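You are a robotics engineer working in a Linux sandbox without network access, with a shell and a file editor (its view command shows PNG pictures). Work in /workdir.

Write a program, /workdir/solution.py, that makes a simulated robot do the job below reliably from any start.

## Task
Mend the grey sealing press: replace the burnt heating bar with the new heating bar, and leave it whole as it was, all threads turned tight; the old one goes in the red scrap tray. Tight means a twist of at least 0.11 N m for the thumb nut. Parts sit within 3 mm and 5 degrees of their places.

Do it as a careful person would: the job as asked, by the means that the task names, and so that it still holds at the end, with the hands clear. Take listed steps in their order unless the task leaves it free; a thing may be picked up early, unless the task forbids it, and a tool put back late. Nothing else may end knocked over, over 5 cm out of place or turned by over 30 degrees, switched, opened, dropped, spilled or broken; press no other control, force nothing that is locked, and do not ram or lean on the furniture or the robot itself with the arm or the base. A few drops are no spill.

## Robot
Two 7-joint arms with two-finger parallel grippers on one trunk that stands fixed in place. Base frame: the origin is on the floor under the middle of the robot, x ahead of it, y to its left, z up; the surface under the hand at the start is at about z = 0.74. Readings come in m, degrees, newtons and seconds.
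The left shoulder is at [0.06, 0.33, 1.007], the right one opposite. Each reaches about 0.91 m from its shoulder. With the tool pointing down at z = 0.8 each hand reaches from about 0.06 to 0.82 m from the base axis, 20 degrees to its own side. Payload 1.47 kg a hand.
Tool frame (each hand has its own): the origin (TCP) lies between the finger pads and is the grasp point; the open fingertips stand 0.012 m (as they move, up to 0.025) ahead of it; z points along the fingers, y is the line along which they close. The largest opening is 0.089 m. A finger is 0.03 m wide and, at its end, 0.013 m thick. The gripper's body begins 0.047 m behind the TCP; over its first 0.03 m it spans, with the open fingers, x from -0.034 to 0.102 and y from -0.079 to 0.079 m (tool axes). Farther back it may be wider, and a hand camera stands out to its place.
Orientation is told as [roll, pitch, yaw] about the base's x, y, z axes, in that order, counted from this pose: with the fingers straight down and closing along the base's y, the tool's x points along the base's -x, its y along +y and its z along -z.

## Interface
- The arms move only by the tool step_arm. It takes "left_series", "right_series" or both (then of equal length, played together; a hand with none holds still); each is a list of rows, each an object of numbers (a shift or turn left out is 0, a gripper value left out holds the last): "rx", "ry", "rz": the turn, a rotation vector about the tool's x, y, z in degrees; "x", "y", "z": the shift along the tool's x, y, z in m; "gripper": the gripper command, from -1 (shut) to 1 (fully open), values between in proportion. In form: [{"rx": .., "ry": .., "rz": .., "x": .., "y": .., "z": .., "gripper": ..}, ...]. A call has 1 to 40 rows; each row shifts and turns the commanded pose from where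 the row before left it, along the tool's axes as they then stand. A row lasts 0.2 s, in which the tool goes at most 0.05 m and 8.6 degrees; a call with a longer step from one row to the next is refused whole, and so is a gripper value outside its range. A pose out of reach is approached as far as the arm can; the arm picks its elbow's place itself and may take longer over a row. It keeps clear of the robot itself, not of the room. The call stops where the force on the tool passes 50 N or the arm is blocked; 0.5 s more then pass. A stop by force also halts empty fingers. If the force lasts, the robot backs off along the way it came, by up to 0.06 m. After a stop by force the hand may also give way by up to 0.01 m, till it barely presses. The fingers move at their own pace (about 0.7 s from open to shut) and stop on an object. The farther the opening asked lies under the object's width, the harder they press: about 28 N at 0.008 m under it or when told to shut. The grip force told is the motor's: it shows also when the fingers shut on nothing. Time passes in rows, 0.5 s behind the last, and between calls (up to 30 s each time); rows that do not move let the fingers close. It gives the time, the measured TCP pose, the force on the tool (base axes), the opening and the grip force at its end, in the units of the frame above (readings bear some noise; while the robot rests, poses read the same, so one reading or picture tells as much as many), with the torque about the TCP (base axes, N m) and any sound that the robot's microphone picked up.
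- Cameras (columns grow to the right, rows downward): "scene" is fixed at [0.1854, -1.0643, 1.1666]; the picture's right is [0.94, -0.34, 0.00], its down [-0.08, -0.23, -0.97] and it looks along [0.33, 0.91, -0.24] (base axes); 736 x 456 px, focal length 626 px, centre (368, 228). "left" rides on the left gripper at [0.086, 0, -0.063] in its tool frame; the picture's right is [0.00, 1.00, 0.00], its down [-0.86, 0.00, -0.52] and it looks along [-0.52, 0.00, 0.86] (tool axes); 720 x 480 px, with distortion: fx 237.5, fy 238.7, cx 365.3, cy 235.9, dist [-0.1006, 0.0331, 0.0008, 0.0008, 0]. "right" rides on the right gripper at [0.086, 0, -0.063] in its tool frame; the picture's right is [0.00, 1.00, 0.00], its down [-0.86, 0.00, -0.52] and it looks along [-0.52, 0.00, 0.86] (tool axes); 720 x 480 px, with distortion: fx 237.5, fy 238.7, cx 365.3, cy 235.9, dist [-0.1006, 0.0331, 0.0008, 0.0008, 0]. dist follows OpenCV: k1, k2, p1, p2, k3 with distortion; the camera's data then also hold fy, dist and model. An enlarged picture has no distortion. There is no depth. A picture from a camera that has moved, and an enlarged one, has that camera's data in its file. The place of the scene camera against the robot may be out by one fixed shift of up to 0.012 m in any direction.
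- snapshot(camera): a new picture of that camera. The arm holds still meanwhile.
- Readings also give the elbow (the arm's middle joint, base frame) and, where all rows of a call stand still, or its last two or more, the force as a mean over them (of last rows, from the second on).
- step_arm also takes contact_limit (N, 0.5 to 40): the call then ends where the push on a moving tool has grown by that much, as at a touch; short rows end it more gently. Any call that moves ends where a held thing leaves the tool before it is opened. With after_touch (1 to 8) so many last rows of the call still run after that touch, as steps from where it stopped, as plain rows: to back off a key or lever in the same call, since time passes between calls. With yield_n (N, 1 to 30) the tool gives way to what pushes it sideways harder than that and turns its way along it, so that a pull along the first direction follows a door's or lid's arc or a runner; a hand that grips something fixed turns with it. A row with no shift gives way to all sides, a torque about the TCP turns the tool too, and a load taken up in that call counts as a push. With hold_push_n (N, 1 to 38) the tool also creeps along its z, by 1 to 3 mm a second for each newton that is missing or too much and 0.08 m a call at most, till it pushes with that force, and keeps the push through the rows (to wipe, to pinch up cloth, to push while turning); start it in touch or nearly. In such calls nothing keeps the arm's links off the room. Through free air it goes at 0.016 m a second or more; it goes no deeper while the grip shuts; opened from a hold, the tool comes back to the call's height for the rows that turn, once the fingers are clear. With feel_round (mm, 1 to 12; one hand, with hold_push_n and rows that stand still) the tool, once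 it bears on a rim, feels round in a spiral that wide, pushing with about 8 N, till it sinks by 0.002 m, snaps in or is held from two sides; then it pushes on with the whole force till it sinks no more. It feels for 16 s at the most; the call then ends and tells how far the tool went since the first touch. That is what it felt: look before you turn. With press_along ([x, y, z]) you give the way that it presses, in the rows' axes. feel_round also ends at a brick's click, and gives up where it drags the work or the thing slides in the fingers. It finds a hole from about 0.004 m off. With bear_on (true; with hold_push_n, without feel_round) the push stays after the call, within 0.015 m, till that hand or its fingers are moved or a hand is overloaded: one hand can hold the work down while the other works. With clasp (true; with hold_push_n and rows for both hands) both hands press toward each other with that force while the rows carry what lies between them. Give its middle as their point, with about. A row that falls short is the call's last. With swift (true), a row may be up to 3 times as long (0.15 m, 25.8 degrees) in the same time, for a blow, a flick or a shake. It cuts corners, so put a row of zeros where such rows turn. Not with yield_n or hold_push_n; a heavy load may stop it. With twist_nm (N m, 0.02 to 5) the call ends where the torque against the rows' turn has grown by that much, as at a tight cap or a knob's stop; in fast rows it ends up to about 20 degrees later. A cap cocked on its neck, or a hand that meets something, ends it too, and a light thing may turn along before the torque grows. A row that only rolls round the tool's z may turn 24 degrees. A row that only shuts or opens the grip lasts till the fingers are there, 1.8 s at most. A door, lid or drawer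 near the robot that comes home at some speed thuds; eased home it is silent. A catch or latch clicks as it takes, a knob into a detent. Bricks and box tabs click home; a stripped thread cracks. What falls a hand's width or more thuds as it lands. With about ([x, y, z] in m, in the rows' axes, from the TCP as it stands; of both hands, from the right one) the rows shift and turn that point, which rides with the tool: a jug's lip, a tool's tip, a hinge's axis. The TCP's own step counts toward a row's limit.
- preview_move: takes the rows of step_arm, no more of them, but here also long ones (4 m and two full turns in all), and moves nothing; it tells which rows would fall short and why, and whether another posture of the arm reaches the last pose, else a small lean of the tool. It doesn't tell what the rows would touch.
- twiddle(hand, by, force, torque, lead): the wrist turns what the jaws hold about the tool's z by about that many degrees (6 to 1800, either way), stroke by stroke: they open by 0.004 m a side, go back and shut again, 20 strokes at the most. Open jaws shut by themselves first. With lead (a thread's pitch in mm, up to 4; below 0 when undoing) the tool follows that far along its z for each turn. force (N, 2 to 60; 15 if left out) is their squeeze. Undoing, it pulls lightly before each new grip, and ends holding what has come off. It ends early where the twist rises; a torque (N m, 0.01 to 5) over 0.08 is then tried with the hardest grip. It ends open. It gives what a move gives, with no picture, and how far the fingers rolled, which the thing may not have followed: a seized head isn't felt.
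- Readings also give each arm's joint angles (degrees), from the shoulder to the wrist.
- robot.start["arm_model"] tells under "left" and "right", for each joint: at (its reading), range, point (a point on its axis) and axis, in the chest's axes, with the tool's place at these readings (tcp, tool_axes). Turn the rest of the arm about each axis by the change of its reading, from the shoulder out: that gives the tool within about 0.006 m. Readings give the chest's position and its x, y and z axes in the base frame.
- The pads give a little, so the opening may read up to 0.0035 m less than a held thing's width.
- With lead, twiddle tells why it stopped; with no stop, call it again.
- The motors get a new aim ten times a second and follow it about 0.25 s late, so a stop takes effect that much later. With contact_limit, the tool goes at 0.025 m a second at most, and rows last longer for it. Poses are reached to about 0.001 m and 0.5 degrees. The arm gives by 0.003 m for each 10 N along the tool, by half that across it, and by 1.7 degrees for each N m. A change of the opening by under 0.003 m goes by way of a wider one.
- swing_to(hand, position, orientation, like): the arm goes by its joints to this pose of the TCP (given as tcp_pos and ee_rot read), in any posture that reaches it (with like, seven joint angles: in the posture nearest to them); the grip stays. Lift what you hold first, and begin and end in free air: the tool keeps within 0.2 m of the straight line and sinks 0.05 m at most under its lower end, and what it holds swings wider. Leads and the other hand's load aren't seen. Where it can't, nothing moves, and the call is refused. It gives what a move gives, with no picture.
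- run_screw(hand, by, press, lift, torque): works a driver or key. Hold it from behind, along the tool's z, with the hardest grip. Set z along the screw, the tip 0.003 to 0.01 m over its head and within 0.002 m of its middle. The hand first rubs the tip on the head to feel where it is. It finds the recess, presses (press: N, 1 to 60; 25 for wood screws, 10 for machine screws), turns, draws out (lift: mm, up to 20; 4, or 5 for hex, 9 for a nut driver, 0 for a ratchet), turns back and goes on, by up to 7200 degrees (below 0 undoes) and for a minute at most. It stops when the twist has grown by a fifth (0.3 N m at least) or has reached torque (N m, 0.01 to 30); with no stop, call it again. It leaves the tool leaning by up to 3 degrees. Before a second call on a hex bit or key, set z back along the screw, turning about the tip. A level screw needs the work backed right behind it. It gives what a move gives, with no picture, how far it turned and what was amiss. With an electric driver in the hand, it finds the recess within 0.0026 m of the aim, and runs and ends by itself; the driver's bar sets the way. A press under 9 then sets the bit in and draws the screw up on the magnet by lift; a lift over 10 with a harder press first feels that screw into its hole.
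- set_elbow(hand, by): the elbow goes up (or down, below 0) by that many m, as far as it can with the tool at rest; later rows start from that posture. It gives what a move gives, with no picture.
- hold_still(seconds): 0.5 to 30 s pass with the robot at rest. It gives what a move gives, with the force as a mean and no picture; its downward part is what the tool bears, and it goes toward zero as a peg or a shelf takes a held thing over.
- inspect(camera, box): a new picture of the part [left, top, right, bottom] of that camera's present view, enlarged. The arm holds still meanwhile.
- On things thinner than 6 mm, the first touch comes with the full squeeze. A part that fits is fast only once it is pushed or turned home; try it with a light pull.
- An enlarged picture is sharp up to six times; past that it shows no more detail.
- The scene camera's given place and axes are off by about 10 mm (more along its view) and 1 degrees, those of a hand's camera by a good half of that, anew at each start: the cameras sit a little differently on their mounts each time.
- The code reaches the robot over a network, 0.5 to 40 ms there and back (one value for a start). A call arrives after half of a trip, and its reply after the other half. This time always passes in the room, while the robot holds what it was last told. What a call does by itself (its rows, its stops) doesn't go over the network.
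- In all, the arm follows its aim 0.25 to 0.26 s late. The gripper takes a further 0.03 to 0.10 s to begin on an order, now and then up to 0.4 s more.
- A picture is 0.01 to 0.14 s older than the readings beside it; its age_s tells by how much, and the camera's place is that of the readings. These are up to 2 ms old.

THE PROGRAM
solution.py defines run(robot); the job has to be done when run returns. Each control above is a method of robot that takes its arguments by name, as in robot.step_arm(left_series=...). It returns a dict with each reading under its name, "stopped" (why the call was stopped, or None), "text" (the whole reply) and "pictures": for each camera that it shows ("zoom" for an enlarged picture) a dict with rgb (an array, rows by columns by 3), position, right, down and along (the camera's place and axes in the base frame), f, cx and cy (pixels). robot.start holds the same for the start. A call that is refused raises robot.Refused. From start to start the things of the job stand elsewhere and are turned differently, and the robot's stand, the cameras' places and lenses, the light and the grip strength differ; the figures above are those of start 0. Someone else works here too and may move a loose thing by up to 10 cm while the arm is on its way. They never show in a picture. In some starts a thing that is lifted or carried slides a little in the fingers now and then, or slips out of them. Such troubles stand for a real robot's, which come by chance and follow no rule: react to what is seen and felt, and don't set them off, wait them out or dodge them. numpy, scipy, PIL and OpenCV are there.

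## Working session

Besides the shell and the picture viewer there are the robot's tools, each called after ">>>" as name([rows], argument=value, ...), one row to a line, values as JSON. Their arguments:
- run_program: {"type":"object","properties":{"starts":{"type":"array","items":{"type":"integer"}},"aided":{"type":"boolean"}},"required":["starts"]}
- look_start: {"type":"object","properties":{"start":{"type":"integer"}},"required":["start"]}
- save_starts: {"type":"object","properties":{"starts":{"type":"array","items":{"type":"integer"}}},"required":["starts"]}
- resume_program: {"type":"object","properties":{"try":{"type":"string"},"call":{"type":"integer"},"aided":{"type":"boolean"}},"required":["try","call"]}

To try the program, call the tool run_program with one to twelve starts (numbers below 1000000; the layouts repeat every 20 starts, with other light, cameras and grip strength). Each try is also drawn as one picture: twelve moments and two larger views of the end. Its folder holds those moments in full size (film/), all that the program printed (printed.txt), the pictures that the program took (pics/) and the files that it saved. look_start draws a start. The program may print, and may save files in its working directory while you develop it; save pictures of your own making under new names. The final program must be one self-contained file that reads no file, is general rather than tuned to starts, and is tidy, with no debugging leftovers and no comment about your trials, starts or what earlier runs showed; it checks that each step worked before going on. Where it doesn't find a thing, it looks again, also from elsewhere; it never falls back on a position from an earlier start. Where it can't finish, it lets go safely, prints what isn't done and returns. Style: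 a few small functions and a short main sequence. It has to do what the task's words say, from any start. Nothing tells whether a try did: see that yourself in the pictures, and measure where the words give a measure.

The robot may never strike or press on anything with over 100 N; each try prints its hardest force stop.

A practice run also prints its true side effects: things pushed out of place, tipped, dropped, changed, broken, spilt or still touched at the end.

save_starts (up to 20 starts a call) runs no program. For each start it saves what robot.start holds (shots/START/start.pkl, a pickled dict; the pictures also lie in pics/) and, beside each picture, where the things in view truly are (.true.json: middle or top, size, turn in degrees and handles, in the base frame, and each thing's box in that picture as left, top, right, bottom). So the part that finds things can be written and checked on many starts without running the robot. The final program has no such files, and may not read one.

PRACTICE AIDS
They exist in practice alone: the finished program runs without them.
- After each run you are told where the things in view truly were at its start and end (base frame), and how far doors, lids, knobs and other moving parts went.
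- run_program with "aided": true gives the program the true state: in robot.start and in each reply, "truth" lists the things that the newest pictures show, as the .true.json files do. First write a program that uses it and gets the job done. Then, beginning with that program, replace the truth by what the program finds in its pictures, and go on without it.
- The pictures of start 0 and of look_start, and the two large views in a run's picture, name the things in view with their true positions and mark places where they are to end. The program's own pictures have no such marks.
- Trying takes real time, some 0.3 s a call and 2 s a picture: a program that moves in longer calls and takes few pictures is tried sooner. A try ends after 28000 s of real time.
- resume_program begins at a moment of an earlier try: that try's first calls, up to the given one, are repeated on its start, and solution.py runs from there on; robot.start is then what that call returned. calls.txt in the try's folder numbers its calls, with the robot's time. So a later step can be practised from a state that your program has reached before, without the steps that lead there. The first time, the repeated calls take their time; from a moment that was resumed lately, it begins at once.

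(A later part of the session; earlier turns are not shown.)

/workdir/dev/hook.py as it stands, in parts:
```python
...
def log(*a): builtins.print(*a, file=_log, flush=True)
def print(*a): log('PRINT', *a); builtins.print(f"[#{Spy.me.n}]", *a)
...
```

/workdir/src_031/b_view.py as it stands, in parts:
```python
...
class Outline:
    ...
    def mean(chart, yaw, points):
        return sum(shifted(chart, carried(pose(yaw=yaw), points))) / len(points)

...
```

View /workdir/m.png

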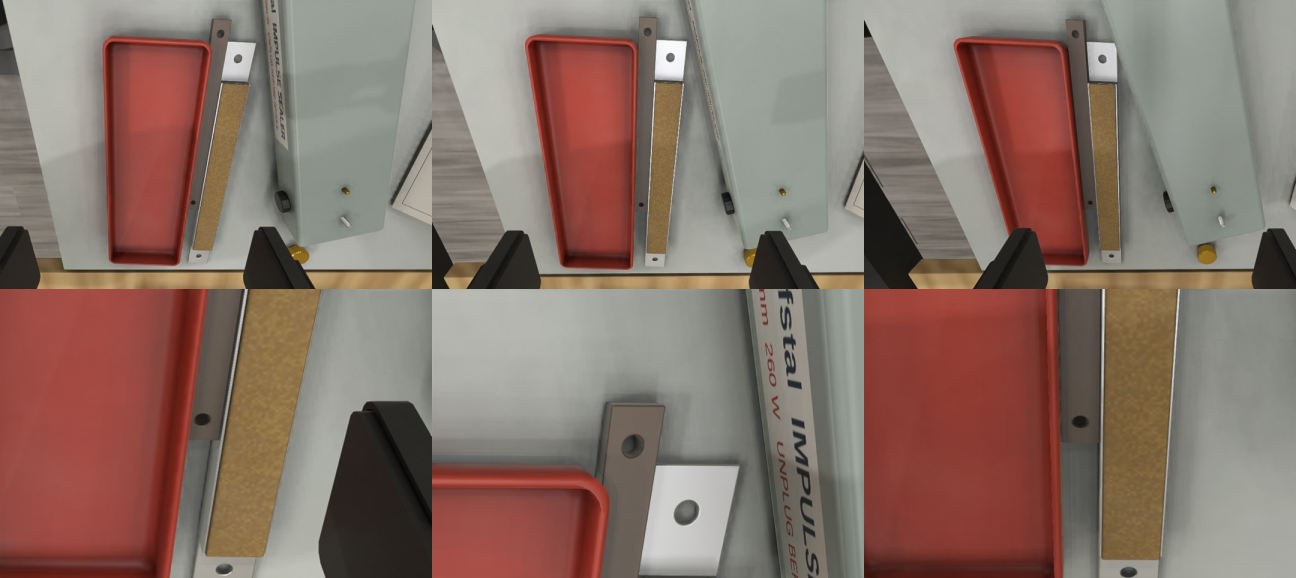

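```bash
cd /workdir; cat > dev/pe.py <<'E'
import re,glob,numpy as np,collections
S=collections.defaultdict(list)
for f in sorted(glob.glob('/workdir/runs/0[23]*/log.txt')):
    name=None
    for l in open(f):
        m=re.match(r"STEP peer #\d+ t=\S+ \['\w+', '([a-z ]+?) (lie|\[)",l)
        if m: name=m[1]
        m=re.match(r"PEER \[(.*?)\] \[(.*?)\] (-?\d+) (\[.*\])",l)
        if m and m[4]!='[]':
            p=np.array(m[1].split(),float)/1000; r=np.array(m[2].split(),float); T=eval(m[4]); t=min(T,key=lambda t:np.linalg.norm(p-t[0]))
            d=(p-t[0])*1000; a=np.radians(r[2]); along=d[0]*np.cos(a)+d[1]*np.sin(a); across=-d[0]*np.sin(a)+d[1]*np.cos(a)
            if np.linalg.norm(d[:2])<30: S[name,abs(int(m[3])),int(round(t[2]/30)*30)].append((along,across,d[2],r[1]))
np.set_printoptions(precision=1,suppress=True)
for k in sorted(S): a=np.array(S[k]); print(k,len(a),'along/across rms',np.sqrt((a[:,:2]**2).mean(0)),'max',np.abs(a[:,:2]).max(0),'z-centre min/mean/max',a[:,2].min().round(1),a[:,2].mean().round(1),a[:,2].max().round(1))
E
python dev/pe.py
```

```text
('burnt heating bar', 90, 180) 6 along/across rms [3.3 3.3] max [3.8 5.4] z-centre min/mean/max 3.1 5.0 6.6
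('cloth cover', 180, 0) 1 along/across rms [1.  0.2] max [1.  0.2] z-centre min/mean/max -0.2 -0.2 -0.2
('cloth cover', 180, 180) 5 along/across rms [10.8  0.9] max [24.1  1.2] z-centre min/mean/max -7.2 -4.0 -0.5
('new heating bar', 90, 0) 5 along/across rms [3.4 1.1] max [4.  1.3] z-centre min/mean/max -12.2 -6.9 -5.1
('new heating bar', 90, 90) 31 along/across rms [5.8 0.6] max [18.9  1.6] z-centre min/mean/max -5.4 -4.2 -3.2
('press arm', 90, 0) 4 along/across rms [16.3  4.1] max [17.4  4.5] z-centre min/mean/max -18.6 -17.4 -16.1
('press arm', 90, 30) 2 along/across rms [15.9  7. ] max [16.2  9.8] z-centre min/mean/max -18.1 -16.7 -15.2
('press arm', 90, 60) 67 along/across rms [17.9  6.5] max [25.7  9.1] z-centre min/mean/max -21.4 -16.6 -11.1
('press arm', 90, 90) 45 along/across rms [16.9  2.4] max [18.9  6. ] z-centre min/mean/max -20.9 -18.1 -14.1
('press arm', 180, 180) 12 along/across rms [11.6  1.4] max [24.6  2.9] z-centre min/mean/max -22.8 -17.8 -12.3
('thumb nut', 90, 0) 1 along/across rms [ 8.3 10.8] max [ 8.3 10.8] z-centre min/mean/max -4.3 -4.3 -4.3
('thumb nut', 90, 90) 19 along/across rms [2.4 0.7] max [7.  2.4] z-centre min/mean/max -11.8 -9.1 -5.5
('thumb nut', 180, 0) 4 along/across rms [1.8 0.5] max [3.  0.6] z-centre min/mean/max -1.1 0.1 0.7
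('thumb nut', 180, 60) 4 along/across rms [1.6 1. ] max [2.  1.9] z-centre min/mean/max -10.0 -1.6 3.3
('thumb nut', 180, 180) 15 along/across rms [0.8 0.4] max [1.6 1. ] z-centre min/mean/max -7.5 -1.9 1.4
```

```bash
cd /workdir; wc -l src/*.py; cat src/a_geom.py src/b_view.py
```

```text
   72 src/a_geom.py
  249 src/b_view.py
  163 src/c_parts.py
  215 src/d_hand.py
  680 src/e_job.py
 1379 total
"""Replaces the burnt heating bar of the sealing press.

The press is a stack: body, heating bar on two pins, cloth cover on two studs, two thumb nuts, arm in its forks.
The parts are found with the hand cameras, which are calibrated on their own fingers, and are seated by touch.
"""
import itertools
from dataclasses import dataclass

import cv2
import numpy as np
from scipy.spatial.transform import Rotation

UP = np.array([0.0, 0.0, 1.0])
TABLE = 0.74
RANDOM = np.random.default_rng(0)


# ---------------------------------------------------------------- poses (4 x 4 matrices)

def pose(x=0.0, y=0.0, z=0.0, yaw=0.0):
    return rigid([x, y, z], Rotation.from_euler("z", yaw, degrees=True).as_matrix())


def rigid(position, axes):
    return np.vstack([np.column_stack([axes, position]), [0, 0, 0, 1]])


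def nudge(step):
    """The pose for a shift and a rotation vector."""
    return rigid(step[:3], Rotation.from_rotvec(step[3:]).as_matrix())


def leaning(roll=0.0, pitch=0.0):
    return nudge(np.radians([0, 0, 0, roll, pitch, 0]))


def levelled(frame):
    return pose(*frame[:3, 3], yaw_of(frame))


def between(a, b):
    """The shift and rotation vector that lead from pose a to pose b, in a's axes."""
    change = np.linalg.inv(a) @ b
    return np.r_[change[:3, 3], Rotation.from_matrix(change[:3, :3]).as_rotvec()]


def stages(start, end, pace, turn):
    """Poses on the straight way to an end, at most pace (m) and turn (degrees) apart."""
    way = between(start, end)
    count = int(max(np.linalg.norm(way[:3]) / pace, np.degrees(np.linalg.norm(way[3:])) / turn)) + 1
    return [start @ nudge(way * (i + 1) / count) for i in range(count)]


def carried(frame, points):
    return np.asarray(points) @ frame[:3, :3].T + frame[:3, 3]


def yaw_of(frame):
    return np.degrees(np.arctan2(frame[1, 0], frame[0, 0]))


def apart(a, b):
    """The level distance between two poses."""
    return np.linalg.norm(a[:2, 3] - b[:2, 3])


def unit(vectors):
    return vectors / np.linalg.norm(vectors, axis=-1, keepdims=True)


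def lattice(xs, ys, zs):
    return np.array([(x, y, z) for x in xs for y in ys for z in zs], float)


# ---------------------------------------------------------------- pictures

SHADES = {  # each is low on the bare bench and near 1 on its material
    "brass": lambda r, g, b: (g - b) / np.clip(g, 0.3, 0.8) / 0.6,
    "cloth": lambda r, g, b: np.minimum((r - b) / (r + 0.1), 2 * (g - b) / (g + 0.1)) / 0.36,
    "red": lambda r, g, b: (r - 1.3 * g) / (r + 0.1) / 0.35,
    "black": lambda r, g, b: (0.66 - np.maximum(r, g)) / 0.4,
    "pale": lambda r, g, b: (g - 0.8) / 0.6,
    "dim": lambda r, g, b: (1.1 - r) / 0.6,
    "green": lambda r, g, b: (g - r) / (g + 0.1) / 0.04,
}


def bench_colour(rgb):
    pixels = rgb.reshape(-1, 3).astype(float)
    grey = (pixels.max(axis=1) < 1.25 * pixels.min(axis=1)) & (pixels.min(axis=1) > 0.6 * np.median(pixels))
    return np.median(pixels[grey], axis=0)


class View:
    """An undistorted picture, white-balanced on the bench, and its camera's pose."""

    def __init__(self, picture, camera, tint):
        self.rgb = (picture["rgb"] / tint).astype(np.float32)
        self.camera, self.eye = camera, camera[:3, 3]
        self.focal = picture["f"]
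        self.centre = np.array([picture["cx"], picture["cy"]]) - 0.5
        self.clear = np.ones(self.rgb.shape[:2], np.float32)

    def pixels(self, points):
        local = carried(np.linalg.inv(self.camera), points)
        return (self.centre + self.focal * local[..., :2] / np.maximum(local[..., 2:], 0.005)).astype(np.float32)

    def hide(self, points):
        cv2.fillConvexPoly(self.clear, cv2.convexHull(self.pixels(points).astype(np.int32)), 0)

    def colours(self, points):
        """The colours at a 2-D array of points, and which of these are in sight."""
        at = self.pixels(points)
        rgb, clear = (cv2.remap(layer, at, None, cv2.INTER_LINEAR) for layer in (self.rgb, self.clear))
        return rgb, clear > 0.99

    def shade(self, name, points):
        rgb, seen = self.colours(points)
        return np.clip(SHADES[name](*np.moveaxis(rgb, -1, 0)), 0, 1), seen


def mean_shade(shade, views, points):
    """A shade at a 2-D array of points, as the mean of the views that see each."""
    values, seen = zip(*(view.shade(shade, points) for view in views))
    return np.sum(np.multiply(values, seen), axis=0) / np.maximum(np.sum(seen, axis=0, dtype=np.float32), 1)


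# ---------------------------------------------------------------- fits to close pictures

@dataclass
class Outline:
    """Points on an edge, run anticlockwise round a shade."""
    shade: str
    points: np.ndarray
    tangents: np.ndarray
    wall: float = 0.0  # the height of the side below the edge
    rounding: float = 0.0  # the radius by which the surface stands off from the points


def lines(shade, segments, **options):
    segments = np.array(segments, float)
    points = np.concatenate([np.linspace(start, end, 24) for start, end in segments])
    return Outline(shade, points, np.repeat(unit(segments[:, 1] - segments[:, 0]), 24, axis=0), **options)


def sides(shade, back, front, y, z, **options):
    return lines(shade, [[(back, -y, z), (front, -y, z)], [(front, y, z), (back, y, z)]], **options)


def ends(shade, back, front, y, z, **options):
    return lines(shade, [[(back, y, z), (back, -y, z)], [(front, -y, z), (front, y, z)]], **options)


def ring(x, radius, z, count):
    angles = np.linspace(0, 2 * np.pi, count, endpoint=False)
    return np.column_stack([x + radius * np.cos(angles), radius * np.sin(angles), np.full(count, z)])


def circle(shade, x, radius, z, **options):
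    return Outline(shade, ring(x, radius, z, 32), np.cross(UP, ring(0, 1, 0, 32)), **options)


def edges(outline, frame, view, reach):
    """Look across the outline for its edge: the points in sight, the ways across, the offsets, the contrasts."""
    points, tangents = carried(frame, outline.points), outline.tangents @ frame[:3, :3].T
    facing = np.sum(np.cross(tangents, frame[:3, 2]) * (view.eye - points), axis=1) > 0
    points = points - np.outer(facing * outline.wall, frame[:3, 2])
    across = unit(np.cross(points - view.eye, tangents))
    points = points + outline.rounding * across
    offsets = np.linspace(-1.5 * reach, 1.5 * reach, 61)
    profile, seen = view.shade(outline.shade, points[:, None] + offsets[:, None] * across[:, None])
    fall = cv2.filter2D(profile, -1, np.array([[1, 2, 2, 1, 0, -1, -2, -2, -1]]) / 6)[:, 10:-10]
    near = fall >= 0.7 * fall.max(axis=1, keepdims=True)
    near &= np.abs(np.arange(41) - fall.argmax(axis=1)[:, None]) < 8
    offset = np.sum(near * fall * offsets[10:-10], axis=1) / np.maximum(np.sum(near * fall, axis=1), 1e-6)
    seen = seen[:, 10:-10].all(axis=1)
    return points[seen], across[seen], offset[seen], fall.max(axis=1)[seen]


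def agreement(outlines, frame, views):
    """The share of its points in sight that lie on an edge, as the mean of the outlines."""
    shares = []
    for outline in outlines:
        _, _, offset, contrast = map(np.concatenate, zip(*(edges(outline, frame, view, 0.002) for view in views)))
        shares.append(np.sum((np.abs(offset) < 0.0009) & (contrast > 0.08)) / max(len(offset), 16))
    return np.mean(shares)


def fit(outlines, views, start, freedom, reach):
    """Shift and turn a frame, by about its freedom (m, degrees), till its outlines lie on edges within reach."""
    stiffness = 0.0003 / np.maximum(np.r_[freedom[:3], np.radians(freedom[3:])], 1e-7)
    frame = start
    for reach in np.r_[reach, np.geomspace(reach, 0.001, 6), 0.001]:
        found = [edges(outline, frame, view, reach) for view in views for outline in outlines]
        points, across, offset, contrast = map(np.concatenate, zip(*found))
        slopes = np.hstack([across @ frame[:3, :3], np.cross(points - frame[:3, 3], across) @ frame[:3, :3]])
        step = np.zeros(6)
        for scale in (1.0, 0.5, 0.25, 0.15, 0.15):
            miss = offset - slopes @ step
            weight = np.clip(contrast / 0.2, 0, 1) / (1 + (miss / (scale * reach)) ** 2)
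            step = np.linalg.solve(slopes.T * weight @ slopes + np.diag(stiffness ** 2),
                                   slopes.T * weight @ offset - stiffness ** 2 * between(start, frame))
        frame = frame @ nudge(step)
    return frame


def best_fit(outlines, views, start, freedom):
    """Of the fits to nearer and to farther edges, the one that agrees best."""
    frames = [fit(outlines, views, start, freedom, reach) for reach in (0.002, 0.005, 0.01)]
    return max(frames, key=lambda frame: agreement(outlines, frame, views))


def roughness(views, frame, half_side):
    """How much the brightness varies from millimetre to millimetre over a square, in the calmest view."""
    span = np.arange(-half_side, half_side, 0.001)
    points = carried(frame, lattice(span, span, [0])).reshape(len(span), -1, 3)
    return min(np.hypot(*np.gradient(np.log(view.colours(points)[0][..., 0] + 0.02))).mean() for view in views)


def likeness(marks, views, positions, axes):
    """How well the views show all of the marks, for each of many frames."""
    contrasts = []
    for shade, on, off in marks:
        points = positions[:, None] + np.vstack([on, off]) @ axes.transpose(0, 2, 1)
        values = mean_shade(shade, views, points)
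        contrasts.append(values[:, :len(on)].mean(axis=1) - values[:, len(on):].mean(axis=1))
    return np.prod(np.maximum(contrasts, 0.01), axis=0) ** (1 / len(marks))


def home_in(marks, views, guess, overhang):
    """The likeliest frame for marks that may slope, found by drawing ever closer samples: its score and the frame."""
    mean = np.r_[guess[:3, 3], np.radians(yaw_of(guess)), 0]
    spread = np.diag(np.r_[[0.005 + 0.1 * overhang] * 3, 0.013 / (overhang + 0.013), 0.2] ** 2)
    for count in (6000, 3000, *[600] * 12):
        samples = RANDOM.multivariate_normal(mean, spread, count)
        samples[:, 4] = np.clip(samples[:, 4], -0.7, 0.7)
        samples[:, 2] = np.maximum(samples[:, 2], TABLE + overhang * np.abs(np.sin(samples[:, 4])))
        scores = likeness(marks, views, samples[:, :3], Rotation.from_euler("ZY", samples[:, 3:]).as_matrix())
        best = np.argsort(scores)[-40:]
        mean, spread = samples[best].mean(axis=0), 1.5 * np.cov(samples[best].T)
    return scores[best].mean(), rigid(mean[:3], Rotation.from_euler("ZY", mean[3:]).as_matrix())


# ---------------------------------------------------------------- charts of the bench, from wide pictures

CELL = 0.002
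GRID = np.array([lattice([x], np.arange(-0.56, 0.44, CELL), [0]) for x in np.arange(0.24, 0.78, CELL)])


def distances(point):
    return np.linalg.norm(GRID[..., :2] - point[:2], axis=-1)


def cells_of(points):
    return np.round((points - GRID[0, 0])[..., :2] / CELL).astype(np.int32)


def read_off(chart, points):
    rows, columns = np.clip(cells_of(points), 0, np.array(chart.shape) - 1).T
    return chart[rows, columns]


def covered(points):
    """A chart of what lies within the hull of some points."""
    hull = cv2.convexHull(cells_of(points)[:, ::-1].copy())
    return cv2.fillConvexPoly(np.zeros(GRID.shape[:2], np.uint8), hull, 1) > 0


def widened(chart, margin):
    return cv2.dilate(chart.astype(np.float32), np.ones([2 * round(margin / CELL) + 1] * 2))


def clearance(free):
    """A chart of how far it is to the nearest cell that is not free."""
    return cv2.distanceTransform(np.pad(np.uint8(free), 1), cv2.DIST_L2, 5)[1:-1, 1:-1] * CELL


def shifted(chart, offsets):
    """For each offset, the chart as read that far from each of its cells."""
    cells = np.round(offsets[:, :2] / CELL).astype(int)
    margin, (rows, columns) = np.abs(cells).max(), chart.shape
    padded = np.pad(chart, margin)
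    return [padded[i:i + rows, j:j + columns] for i, j in cells + margin]


def best_frame(score, yaws, z):
    """The highest score in the charts that a function gives for some yaws, and its frame."""
    best, cell, yaw = max((chart.max(), chart.argmax(), yaw) for yaw, chart in zip(yaws, map(score, yaws)))
    return best, pose(*GRID.reshape(-1, 3)[cell, :2], z, yaw)


def search(marks, period, views, z, bias, contrast=1.0):
    """Where something that lies at a height shows all of its marks best: the score and the frame."""
    charts = [mean_shade(shade, views, GRID + UP * (z + on[0, 2])) for shade, on, _ in marks]

    def mean(chart, yaw, points):
        return sum(shifted(chart, carried(pose(yaw=yaw), points))) / len(points)

    def score(yaw):
        contrasts = [mean(chart, yaw, on) - mean(chart, yaw, off) for chart, (_, on, off) in zip(charts, marks)]
        return np.min(contrasts, axis=0) / contrast + bias

    return best_frame(score, range(0, period, 3) if period > 90 else [0], z)


def bare_table(views):
    """Charts of where the grey bench lies bare, and the wooden table beside it."""
    bench, wood = np.zeros((2, *GRID.shape[:2]), bool)
    for view in views:
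        rgb, seen = view.colours(GRID + UP * TABLE)
        r, g, b = np.moveaxis(cv2.GaussianBlur(rgb, (0, 0), 1) + 0.01, -1, 0)
        smooth = np.hypot(*np.gradient(np.log(g))) < 0.02
        bench |= wide_patches(seen & smooth & (np.abs(r / b - 1) < 0.12) & (g > 0.7))
        wood |= wide_patches(seen & (np.abs(r / g - 1.25) < 0.22) & (np.abs(b / g - 0.65) < 0.18) & (g > 0.55))
    return bench, wood


def wide_patches(chart):
    opened = cv2.morphologyEx(chart.astype(np.uint8), cv2.MORPH_OPEN, np.ones((7, 7)))
    _, labels, stats, _ = cv2.connectedComponentsWithStats(opened, connectivity=4)
    return (labels > 0) & (stats[labels, cv2.CC_STAT_AREA] * CELL ** 2 > 0.015)
```

```bash
cd /workdir; cat src/c_parts.py
```

```text
# ---------------------------------------------------------------- the parts

@dataclass(eq=False)
class Lie:
    """How a part looks when it has fallen on its side or back, in a frame under its middle."""
    roll: int  # from upright
    width: float
    contrast: float  # the likeness to expect of its marks
    marks: list


@dataclass(eq=False)
class Shape:
    """A part's looks and measures, in a frame at the middle of its underside whose x runs along it."""
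    outlines: list  # edges to fit in close pictures
    marks: list  # a shade, points that have it and points that don't: to find the part in wide pictures
    sights: list  # x and radius of what the close pictures take in
    extent: tuple  # back, front, half width, height
    period: int = 180  # it looks the same after a turn by so many degrees
    trust: float = 0.8  # the agreement of its outlines that shows it to be there, upright
    width: float = 0.0  # between the fingers
    grip: float = 0.03  # the TCP's height when it is grasped
    play: float = 0.0  # on its seat
    lies: tuple = ()

    def spine(self):
        back, front, half_width, _ = self.extent
        return lattice(np.linspace(back + half_width, front - half_width, 21), [0], [0])

    def flanks(self):
        back, front, half_width, _ = self.extent
        return lattice(np.linspace(back, front, 2 + int((front - back) / 0.02)), (-half_width, half_width), [0])

    def turns(self):
        return [pose(yaw=yaw) for yaw in range(0, 360, self.period)]

    def misfit(self, frame, goal):
        """How far its ends are from where they should be."""
        tips = self.spine()[[0, -1]]
        gaps = [carried(frame @ turn, tips) - carried(goal, tips) for turn in self.turns()]
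        return np.linalg.norm(gaps, axis=-1).max(axis=1).min()


@dataclass(eq=False)
class Part:
    name: str
    shape: Shape
    levels: tuple  # the heights at which it may stand
    support: "Part" = None  # what it belongs on in the end
    place: np.ndarray = None  # and where, in the frame of that
    frame: np.ndarray = None  # where it was last seen
    lie: Lie = None  # how it lay then, if not upright
    parking: np.ndarray = None  # where it is to lie meanwhile
    tried: tuple = ()  # where the fingers have been at it since it was last picked up

    def seat(self):
        return self.support.frame @ self.place

    def goal(self):
        return self.seat() if self.parking is None else self.parking

    def aloft(self):
        """Whether it lies on the press, or on something else that is high."""
        return self.frame[2, 3] > TABLE + 0.02

    def opening(self):
        return (self.lie or self.shape).width + 0.014

    def repeats(self, at):
        """How often about the same pose has been tried."""
        return sum(np.linalg.norm((at - old)[:3, 3]) < 0.005 and abs(at[:, 0] @ old[:, 0]) > 0.9 for old in self.tried)


def corners(frame, extent):
    back, front, half_width, height = extent
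    return carried(frame, lattice((back, front), (-half_width, half_width), (0, height)))


def spot(x, radius, margin, z):
    return "brass", ring(x, radius, z, 6), ring(x, radius + margin, z, 10)


def eyelet(x):
    return "brass", ring(x, 0.003, 0.009, 6), lattice(np.linspace(0.6 * x, 0.88 * x, 4), [0], [0.009])


def strip(shade, back, front, y, z):
    xs = np.linspace(back + 0.005, front - 0.005, 7)
    beside = lattice(xs, (-y - 0.008, y + 0.008), [z])
    beyond = lattice((back - 0.008, front + 0.008), np.linspace(-y, y, 5), [z])
    return shade, lattice(xs, (0.005 - y, y - 0.005), [z]), np.vstack([beside, beyond])


def band(shade, back, front, y, z, middle=0.0):
    """Like a strip, but with its points close to the edges."""
    xs, ys = np.linspace(back + 0.003, front - 0.003, 7), middle + y * np.array([-0.6, 0.6])
    beside = lattice(xs, (middle - y - 0.004, middle + y + 0.004), [z])
    beyond = lattice((back - 0.005, front + 0.005), ys, [z])
    return shade, lattice(xs, ys, [z]), np.vstack([beside, beyond])


def joined(mark, on, off):
    return mark[0], np.vstack([mark[1], on]), np.vstack([mark[2], off])


BODY = 0.792  # the top of the press's body, whose frame lies there, with x toward the forks
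PIN, STUD, FORK = 0.082, 0.116, 0.17  # along the press
NUT_TIGHT, NUT_LOOSE, ARM_SEAT = 0.003, 0.008, 0.012  # above the body
HANDLE, KNURL = dict(wall=0.008, rounding=0.0087), dict(wall=0.0102, rounding=0.0007)
TABS = (-0.122, -0.108, 0.108, 0.122)  # along the cover

ARM = Shape(
    outlines=[sides("black", -0.135, -0.07, 0.01, 0.0371, **HANDLE),
              ends("black", -0.141, -0.064, 0.009, 0.0371, **HANDLE)],
    marks=[strip("black", -0.147, -0.057, 0.018, 0.04),
           ("green", lattice(np.linspace(-0.03, 0.12, 8), (-0.006, 0.006), [0.033]), ring(-0.2, 0.02, 0.033, 8))],
    sights=[(-0.1, 0.055)], extent=(-0.15, 0.185, 0.019, 0.045), period=360, trust=0.72, width=0.031, grip=0.034,
    lies=(Lie(180, 0.036, 0.7, [band("black", -0.148, -0.11, 0.018, 0.015), band("red", -0.095, 0.095, 0.0095, 0.042)]),
          *(Lie(90 * side, 0.039, 0.6, [band("black", -0.148, -0.057, 0.014, 0.028, -side * 0.01),
                                        band("green", -0.05, 0.185, 0.012, 0.03, -side * 0.005)]) for side in (-1, 1))))
COVER = Shape(
    outlines=[sides("cloth", -0.093, 0.093, 0.0115, 0.0117), ends("cloth", -0.0978, 0.0978, 0.009, 0.0117)],
    marks=[strip("cloth", -0.098, 0.098, 0.012, 0.012)],
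    sights=[(-0.085, 0.035), (0.085, 0.035)], extent=(-0.129, 0.129, 0.013, 0.012),
    trust=0.88, width=0.0253, grip=0.0275, play=0.0015,
    lies=(Lie(180, 0.025, 0.95, [band("cloth", -0.096, 0.096, 0.009, 0.007)]),
          Lie(90, 0.012, 0.5, [joined(band("pale", -0.098, 0.098, 0.006, 0.025),
                                      lattice(TABS, [0.0048], [0.024]), lattice(TABS, [-0.0048], [0.024]))])))
NEW_BAR, OLD_BAR = (Shape(
    outlines=[circle("brass", x, 0.005, 0.0094) for x in (-PIN, PIN)],
    marks=[eyelet(-PIN), eyelet(PIN), strip(shade, -0.07, 0.07, 0.008, 0.009)],
    sights=[(-PIN, 0.02), (PIN, 0.02)], extent=(-0.092, 0.092, 0.007, 0.009), width=0.0139, grip=0.027, play=0.001,
    lies=(Lie(90, 0.014, 0.6, [band(shade, -0.092, 0.092, 0.006, 0.011)]),)) for shade in ("pale", "dim"))
NUT = Shape(
    outlines=[circle("brass", 0, 0.0106, 0.0148, **KNURL)],
    marks=[spot(0, 0.006, 0.016, 0.012)],
    sights=[(0, 0.025)], extent=(-0.012, 0.012, 0.012, 0.016), period=10, trust=0.65, width=0.0225, grip=0.0315,
    lies=(Lie(180, 0.023, 0.8, [("brass", ring(0, 0.01, 0.006, 16), ring(0, 0.0155, 0.006, 16))]),
          Lie(90, 0.023, 0.8, [("brass",
                                np.vstack([lattice((-0.004, 0, 0.004), (-0.0098, 0.0098), [0.011]),
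                                           lattice([0.0095], (-0.006, 0, 0.006), [0.011])]),
                                np.vstack([lattice((-0.0095, 0.0155), (-0.007, 0, 0.007), [0.011]),
                                           lattice([0], (-0.015, 0.015), [0.011]),
                                           lattice([0.0105], (-0.011, 0.011), [0.011])]))])))
TRAY = Shape(
    outlines=[sides("red", -0.105, 0.105, 0.0424, 0.021, wall=0.016),
              ends("red", -0.1224, 0.1224, 0.028, 0.021, wall=0.016)],
    marks=[strip("red", -0.125, 0.125, 0.046, 0.015)],
    sights=[(-0.085, 0.07), (0.085, 0.07)], extent=(-0.123, 0.123, 0.043, 0.022))
PINS = Shape(  # what shows where the press stands when it is bare
    outlines=[circle("brass", x, 0.002, 0.006, wall=0.006) for x in (-PIN, PIN)],
    marks=[spot(x, 0.001, 0.007, 0.003) for x in (-PIN, PIN)],
    sights=NEW_BAR.sights, extent=NEW_BAR.extent)
NUTS = Shape(  # and when its nuts are on
    outlines=[circle("brass", x, 0.0106, NUT_TIGHT + 0.0148, **KNURL) for x in (-STUD, STUD)],
    marks=[spot(x, 0.006, 0.016, NUT_TIGHT + 0.012) for x in (-STUD, STUD)],
    sights=[(-STUD, 0.025), (STUD, 0.025)], extent=COVER.extent)
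PRESS_BLOCKS = ((-0.148, 0.187, 0.041, 0), (-0.135, -0.095, 0.049, -0.015),  # body, knob
                (0.157, 0.187, 0.028, 0.047),  # forks
                (-0.119, -0.113, 0.003, 0.012), (0.113, 0.119, 0.003, 0.012))  # studs
CARD, TRAY_FLOOR = (-0.06, 0.06, 0.025, 0.012), (-0.118, 0.118, 0.038, 0.004)
```

```bash
cd /workdir; cat src/d_hand.py
```

```text
# ---------------------------------------------------------------- the hands

class Trouble(Exception):
    """A step did not work."""


OPEN = 0.089
TIP = 0.0265  # the fingertips' reach past the TCP, when they are nearly shut
KNUCKLE = 0.058  # how far the fingers' links stand out to each side, just above the TCP
REACH = 0.705  # from the shoulder, level, at the height of travel
TRAVEL = 0.90  # the TCP's height at which the fingers clear everything on the bench
HOME_JOINTS = [-22, -31, 0, 130, 0, 81, -142]
TOOL_AXES = np.array([-1, 1, -1, -1, 1, -1])  # a hand's frame here has z up and x the way its camera looks
CAMERA_AXES = Rotation.from_matrix([[0, 0.8559, 0.5172], [1, 0, 0], [0, 0.5172, -0.8559]])
MOUNT = rigid([-0.086, 0, 0.063], CAMERA_AXES.as_matrix())
WIDE_BOX, FINGER_BOXES = (120, 0, 600, 320), ((20, 260, 350, 480), (380, 260, 710, 480))
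FINGER_EDGES = np.array([  # the silhouette of one open finger, as its camera sees it
    [(-16.41, 51.11, 2.45), (-15.96, 51.36, -9.05)], [(-8.83, 57.82, 26.06), (-8.15, 58.2, 8.06)],
    [(-15.63, 51.18, -10.12), (-15.57, 46.99, -10.18)], [(-10.99, 44.56, -10.9), (10.99, 44.32, -10.43)],
    [(13.86, 44.34, -6.0), (13.85, 44.33, 22.0)], [(-8.9, 70.98, 41.74), (-9.04, 64.12, 35.11)]]) / 1000
FINGERS = [lines("black", FINGER_EDGES), lines("black", FINGER_EDGES[:, ::-1] * [1, -1, 1])]


def gripper_underside(opening):
    """Points on what of a hand may meet things below it, in its frame."""
    along, pad = np.linspace(-0.015, 0.015, 4), opening / 2
    half = np.vstack([
        lattice(along, (pad - 0.007, pad, pad + 0.007), [-TIP]),  # fingertip, and its way in
        lattice(along, [pad + 0.014], [-0.017]),  # finger
        lattice((-0.01, 0.01), np.linspace(0.03, KNUCKLE, 4), [0.012]),  # links
        lattice((-0.007, 0.007), (0.07, 0.088), [0.044]), lattice((-0.025, 0.025), (0.01, 0.03, 0.05), [0.047]),  # body
        lattice((-0.108, -0.09, -0.07, 0.057), [0.015], [0.066]),  # camera
        lattice(4 * along, (0.02, 0.06), (0.14, 0.2))])  # wrist
    return np.vstack([half, half * [1, -1, 1]])


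class Hand:
    def __init__(self, robot, side):
        self.robot, self.side, self.sign = robot, side, 1 if side == "left" else -1
        self.shoulder = np.array([0.06, 0.33 * self.sign])
        self.lens = robot.start["pictures"][side]
        self.mount, self.tint = MOUNT, None
        self.part, self.held, self.thickness = None, None, None  # what it holds, its frame in the hand's, the opening
        self.read(robot.start)
        self.aim = self.pose

    def read(self, reply):
        position, angles, self.force, self.width, self.joints = (
            np.array(reply[f"{self.side}_{name}"])
            for name in ("tcp_pos", "ee_rot", "contact_force", "gripper_width", "joint angles"))
        self.pose = rigid(position, Rotation.from_euler("xyz", angles, degrees=True).as_matrix())

    def play(self, steps, **options):
        """Play steps (shift and rotation vector each); returns why they were stopped, if they were."""
        rows = [dict(zip(("x", "y", "z", "rx", "ry", "rz"), (np.r_[s[:3], np.degrees(s[3:])] * TOOL_AXES).tolist()))
                for s in steps]
        reply = self.robot.step_arm(**{f"{self.side}_series": rows}, **options)
        self.read(reply)
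        for step in steps:
            self.aim = self.aim @ nudge(step)
        if reply["stopped"] or "hold_push_n" in options:
            self.aim = self.pose
        if self.part and self.width < 0.4 * self.thickness:
            lost, self.part, self.aim = self.part, None, self.pose
            lost.frame = self.pose @ self.held
            raise Trouble(f"the {lost.name} slipped out of the {self.side} hand")
        return reply["stopped"]

    def grip(self, width):
        self.read(self.robot.step_arm(**{f"{self.side}_series": [{"gripper": 2 * width / OPEN - 1}]}))

    def shut_on(self, part):
        """Shut the fingers, and check that they have the part and nothing besides."""
        self.grip(0)
        width = (part.lie or part.shape).width
        if not (0.005 if part.lie else width - 0.004) < self.width < width + 0.004:
            raise Trouble(f"the fingers missed the {part.name}")

    def hold(self, part, frame):
        """Note that the fingers hold a part that has a frame."""
        self.part, self.thickness = part, self.width
        self.held = np.linalg.inv(rigid(self.pose[:3, 3], self.aim[:3, :3])) @ frame
        self.held[1, 3] = 0

    def rest(self):
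        self.read(self.robot.hold_still(seconds=0.5))

    def slide(self, *targets, pace=0.04, roll=8.0, **options):
        """Go straight from pose to pose, by pace (m) or roll (degrees) a row; returns why it was stopped, if it was."""
        path = [self.aim]
        for target in targets:
            way = between(path[-1], target)
            turn = roll if np.abs(way[:5]).max() < 1e-6 else min(roll, 8.0)
            path += stages(path[-1], target, pace, turn)
        steps = [between(a, b) for a, b in zip(path, path[1:])]
        for first in range(0, len(steps), 40):
            if stopped := self.play(steps[first:first + 40], **options):
                return stopped
        return None

    def go(self, *targets, **options):
        stopped = self.slide(*targets, **options)
        if stopped or np.linalg.norm(between(self.pose, targets[-1])[:3]) > 0.008:
            self.aim = self.pose
            raise Trouble(f"the {self.side} hand fell short: {stopped or 'out of reach'}")

    def settle(self, target, within=0.0005):
        """Go to a pose nearby, and take out what the joints' friction leaves."""
        for _ in range(6):
            self.go(target, pace=0.01)
            miss = between(self.pose, target)
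            if max(np.abs(miss[:3]).max(), 0.1 * abs(miss[5])) < within:
                break
            self.aim = self.aim @ nudge(0.5 * between(self.aim, self.pose))

    def wind(self, frame):
        """A yaw, counted the way in which this wrist can turn far."""
        return (self.sign * yaw_of(frame) + 30) % 360 - 30

    def span(self, points):
        """How far the arm stretches to have its wrist over points; far across the chest it needs more."""
        across = np.maximum(-self.sign * points[..., 1] - 0.18, 0)
        return np.linalg.norm(points[..., :2] - self.shoulder, axis=-1) + across

    def reach(self, frame):
        return self.span(carried(frame, 0.2 * UP))

    def nearest(self, frame):
        """A pose, drawn toward the shoulder till it is in easy reach."""
        return pose(*unit(self.shoulder - frame[:2, 3]) * max(0, self.reach(frame) + 0.015 - REACH)) @ frame

    def reaches(self, frame):
        return self.reach(frame) < REACH + 0.03

    def strain(self, frame):
        reach = self.reach(frame)
        return max(reach, 0.7 - reach) + (not self.reaches(frame)) + abs(self.wind(frame) - 80) / 4000

    def rise(self):
        if (height := TRAVEL - self.aim[2, 3]) > 0.005:
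            self.go(pose(z=height / 2) @ self.aim, self.nearest(pose(z=height) @ self.aim), pace=0.02)

    def route(self, target):
        """Poses that lead to a target and make wide turns well short of what stands behind the press."""
        first, last = (np.array([min(end[0, 3], 0.5), *end[1:3, 3], self.wind(end)]) for end in (self.aim, target))
        turn = abs(last[3] - first[3])
        stations = np.linspace(first, last, 2 + int(turn / 150)) if turn > 30 else []
        return [pose(x, y, z, self.sign * wind) for x, y, z, wind in stations] + [target]

    def travel(self, target):
        """Rise and cross over to above a pose."""
        self.rise()
        target = self.nearest(pose(z=max(0, TRAVEL - target[2, 3])) @ target)
        if np.linalg.norm(between(self.aim, target)) > 0.005:
            self.go(*self.route(target))
            self.aim = self.aim @ nudge(0.3 * between(self.aim, self.pose))

    def withdraw(self):
        """Go aside, and there bring back an elbow that has wandered."""
        home = pose(0.36, 0.45 * self.sign, 1.06, 60 * self.sign)
        self.travel(home)
        if abs(self.joints[2]) > 20:
            try:
                self.read(self.robot.swing_to(hand=self.side, position=home[:3, 3].tolist(),
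                                              orientation=[0, 0, yaw_of(home)], like=HOME_JOINTS))
            except self.robot.Refused:
                self.read(self.robot.set_elbow(hand=self.side, by=-0.15))
            self.aim = self.pose

    def picture(self, box):
        picture = self.robot.inspect(camera=self.side, box=[int(side) for side in box])["pictures"]["zoom"]
        axes = Rotation.from_matrix(np.column_stack([picture[name] for name in ("right", "down", "along")]))
        self.pose = rigid(self.pose[:3, 3], axes.as_matrix() @ MOUNT[:3, :3].T)
        return picture

    def calibrate(self, station):
        """Find how the camera sits on the hand from its open fingers, seen against two backgrounds."""
        pictures = [self.picture(box) for box in FINGER_BOXES]
        self.travel(station)
        self.rest()
        self.tint = bench_colour(self.picture(WIDE_BOX)["rgb"])
        views = [View(picture, MOUNT, self.tint) for picture in pictures + [self.picture(box) for box in FINGER_BOXES]]
        fingers = pose()
        for reach in (0.012, 0.002):
            fingers = fit(FINGERS, views, fingers, [0.01] * 3 + [2] * 3, reach)
        if agreement(FINGERS, fingers, views) < 0.75:
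            raise Trouble(f"the {self.side} camera does not make out its fingers")
        self.mount = np.linalg.inv(fingers) @ MOUNT

    def view(self, box):
        """An enlarged picture of a box of the camera's view, with what the gripper hides marked."""
        view = View(self.picture(box), self.pose @ self.mount, self.tint)
        pad, tip = self.width / 2, 0.027 - 22 * (self.width / 2) ** 2.36
        blocks = [lattice((-0.034, 0.1), (-0.06, 0.06), (0.047, 0.06))]
        for side in (-1, 1):
            blocks.append(lattice((-0.016, 0.016), (side * pad, side * (pad + 0.011)), (-tip, 0.047)))
            blocks.append(lattice((-0.016, 0.016), (side * (pad + 0.005), side * (pad + 0.03)), (0.037 - tip, 0.047)))
        for block in blocks:
            view.hide(carried(self.pose, block))
        return view

    def close_views(self, shape, frame, sights):
        """Enlarged views of places along a part."""
        self.rest()
        views = []
        for along, radius in sights:
            x, y, depth = carried(np.linalg.inv(self.pose @ self.mount) @ frame, [along, 0, shape.extent[3]])
            spread = (x * x + y * y) / depth ** 2
            scale = self.lens["f"] * (1 + self.lens["dist"][0] * spread + self.lens["dist"][1] * spread ** 2) / depth
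            half = np.clip(scale * radius * np.sqrt(1 + spread), 40, 240) * np.array([1.5, 1])
            middle = np.clip([self.lens["cx"] + scale * x, self.lens["cy"] + scale * y], half, [720, 480] - half)
            views.append(self.view([*(middle - half), *(middle + half)]))
        return views
```

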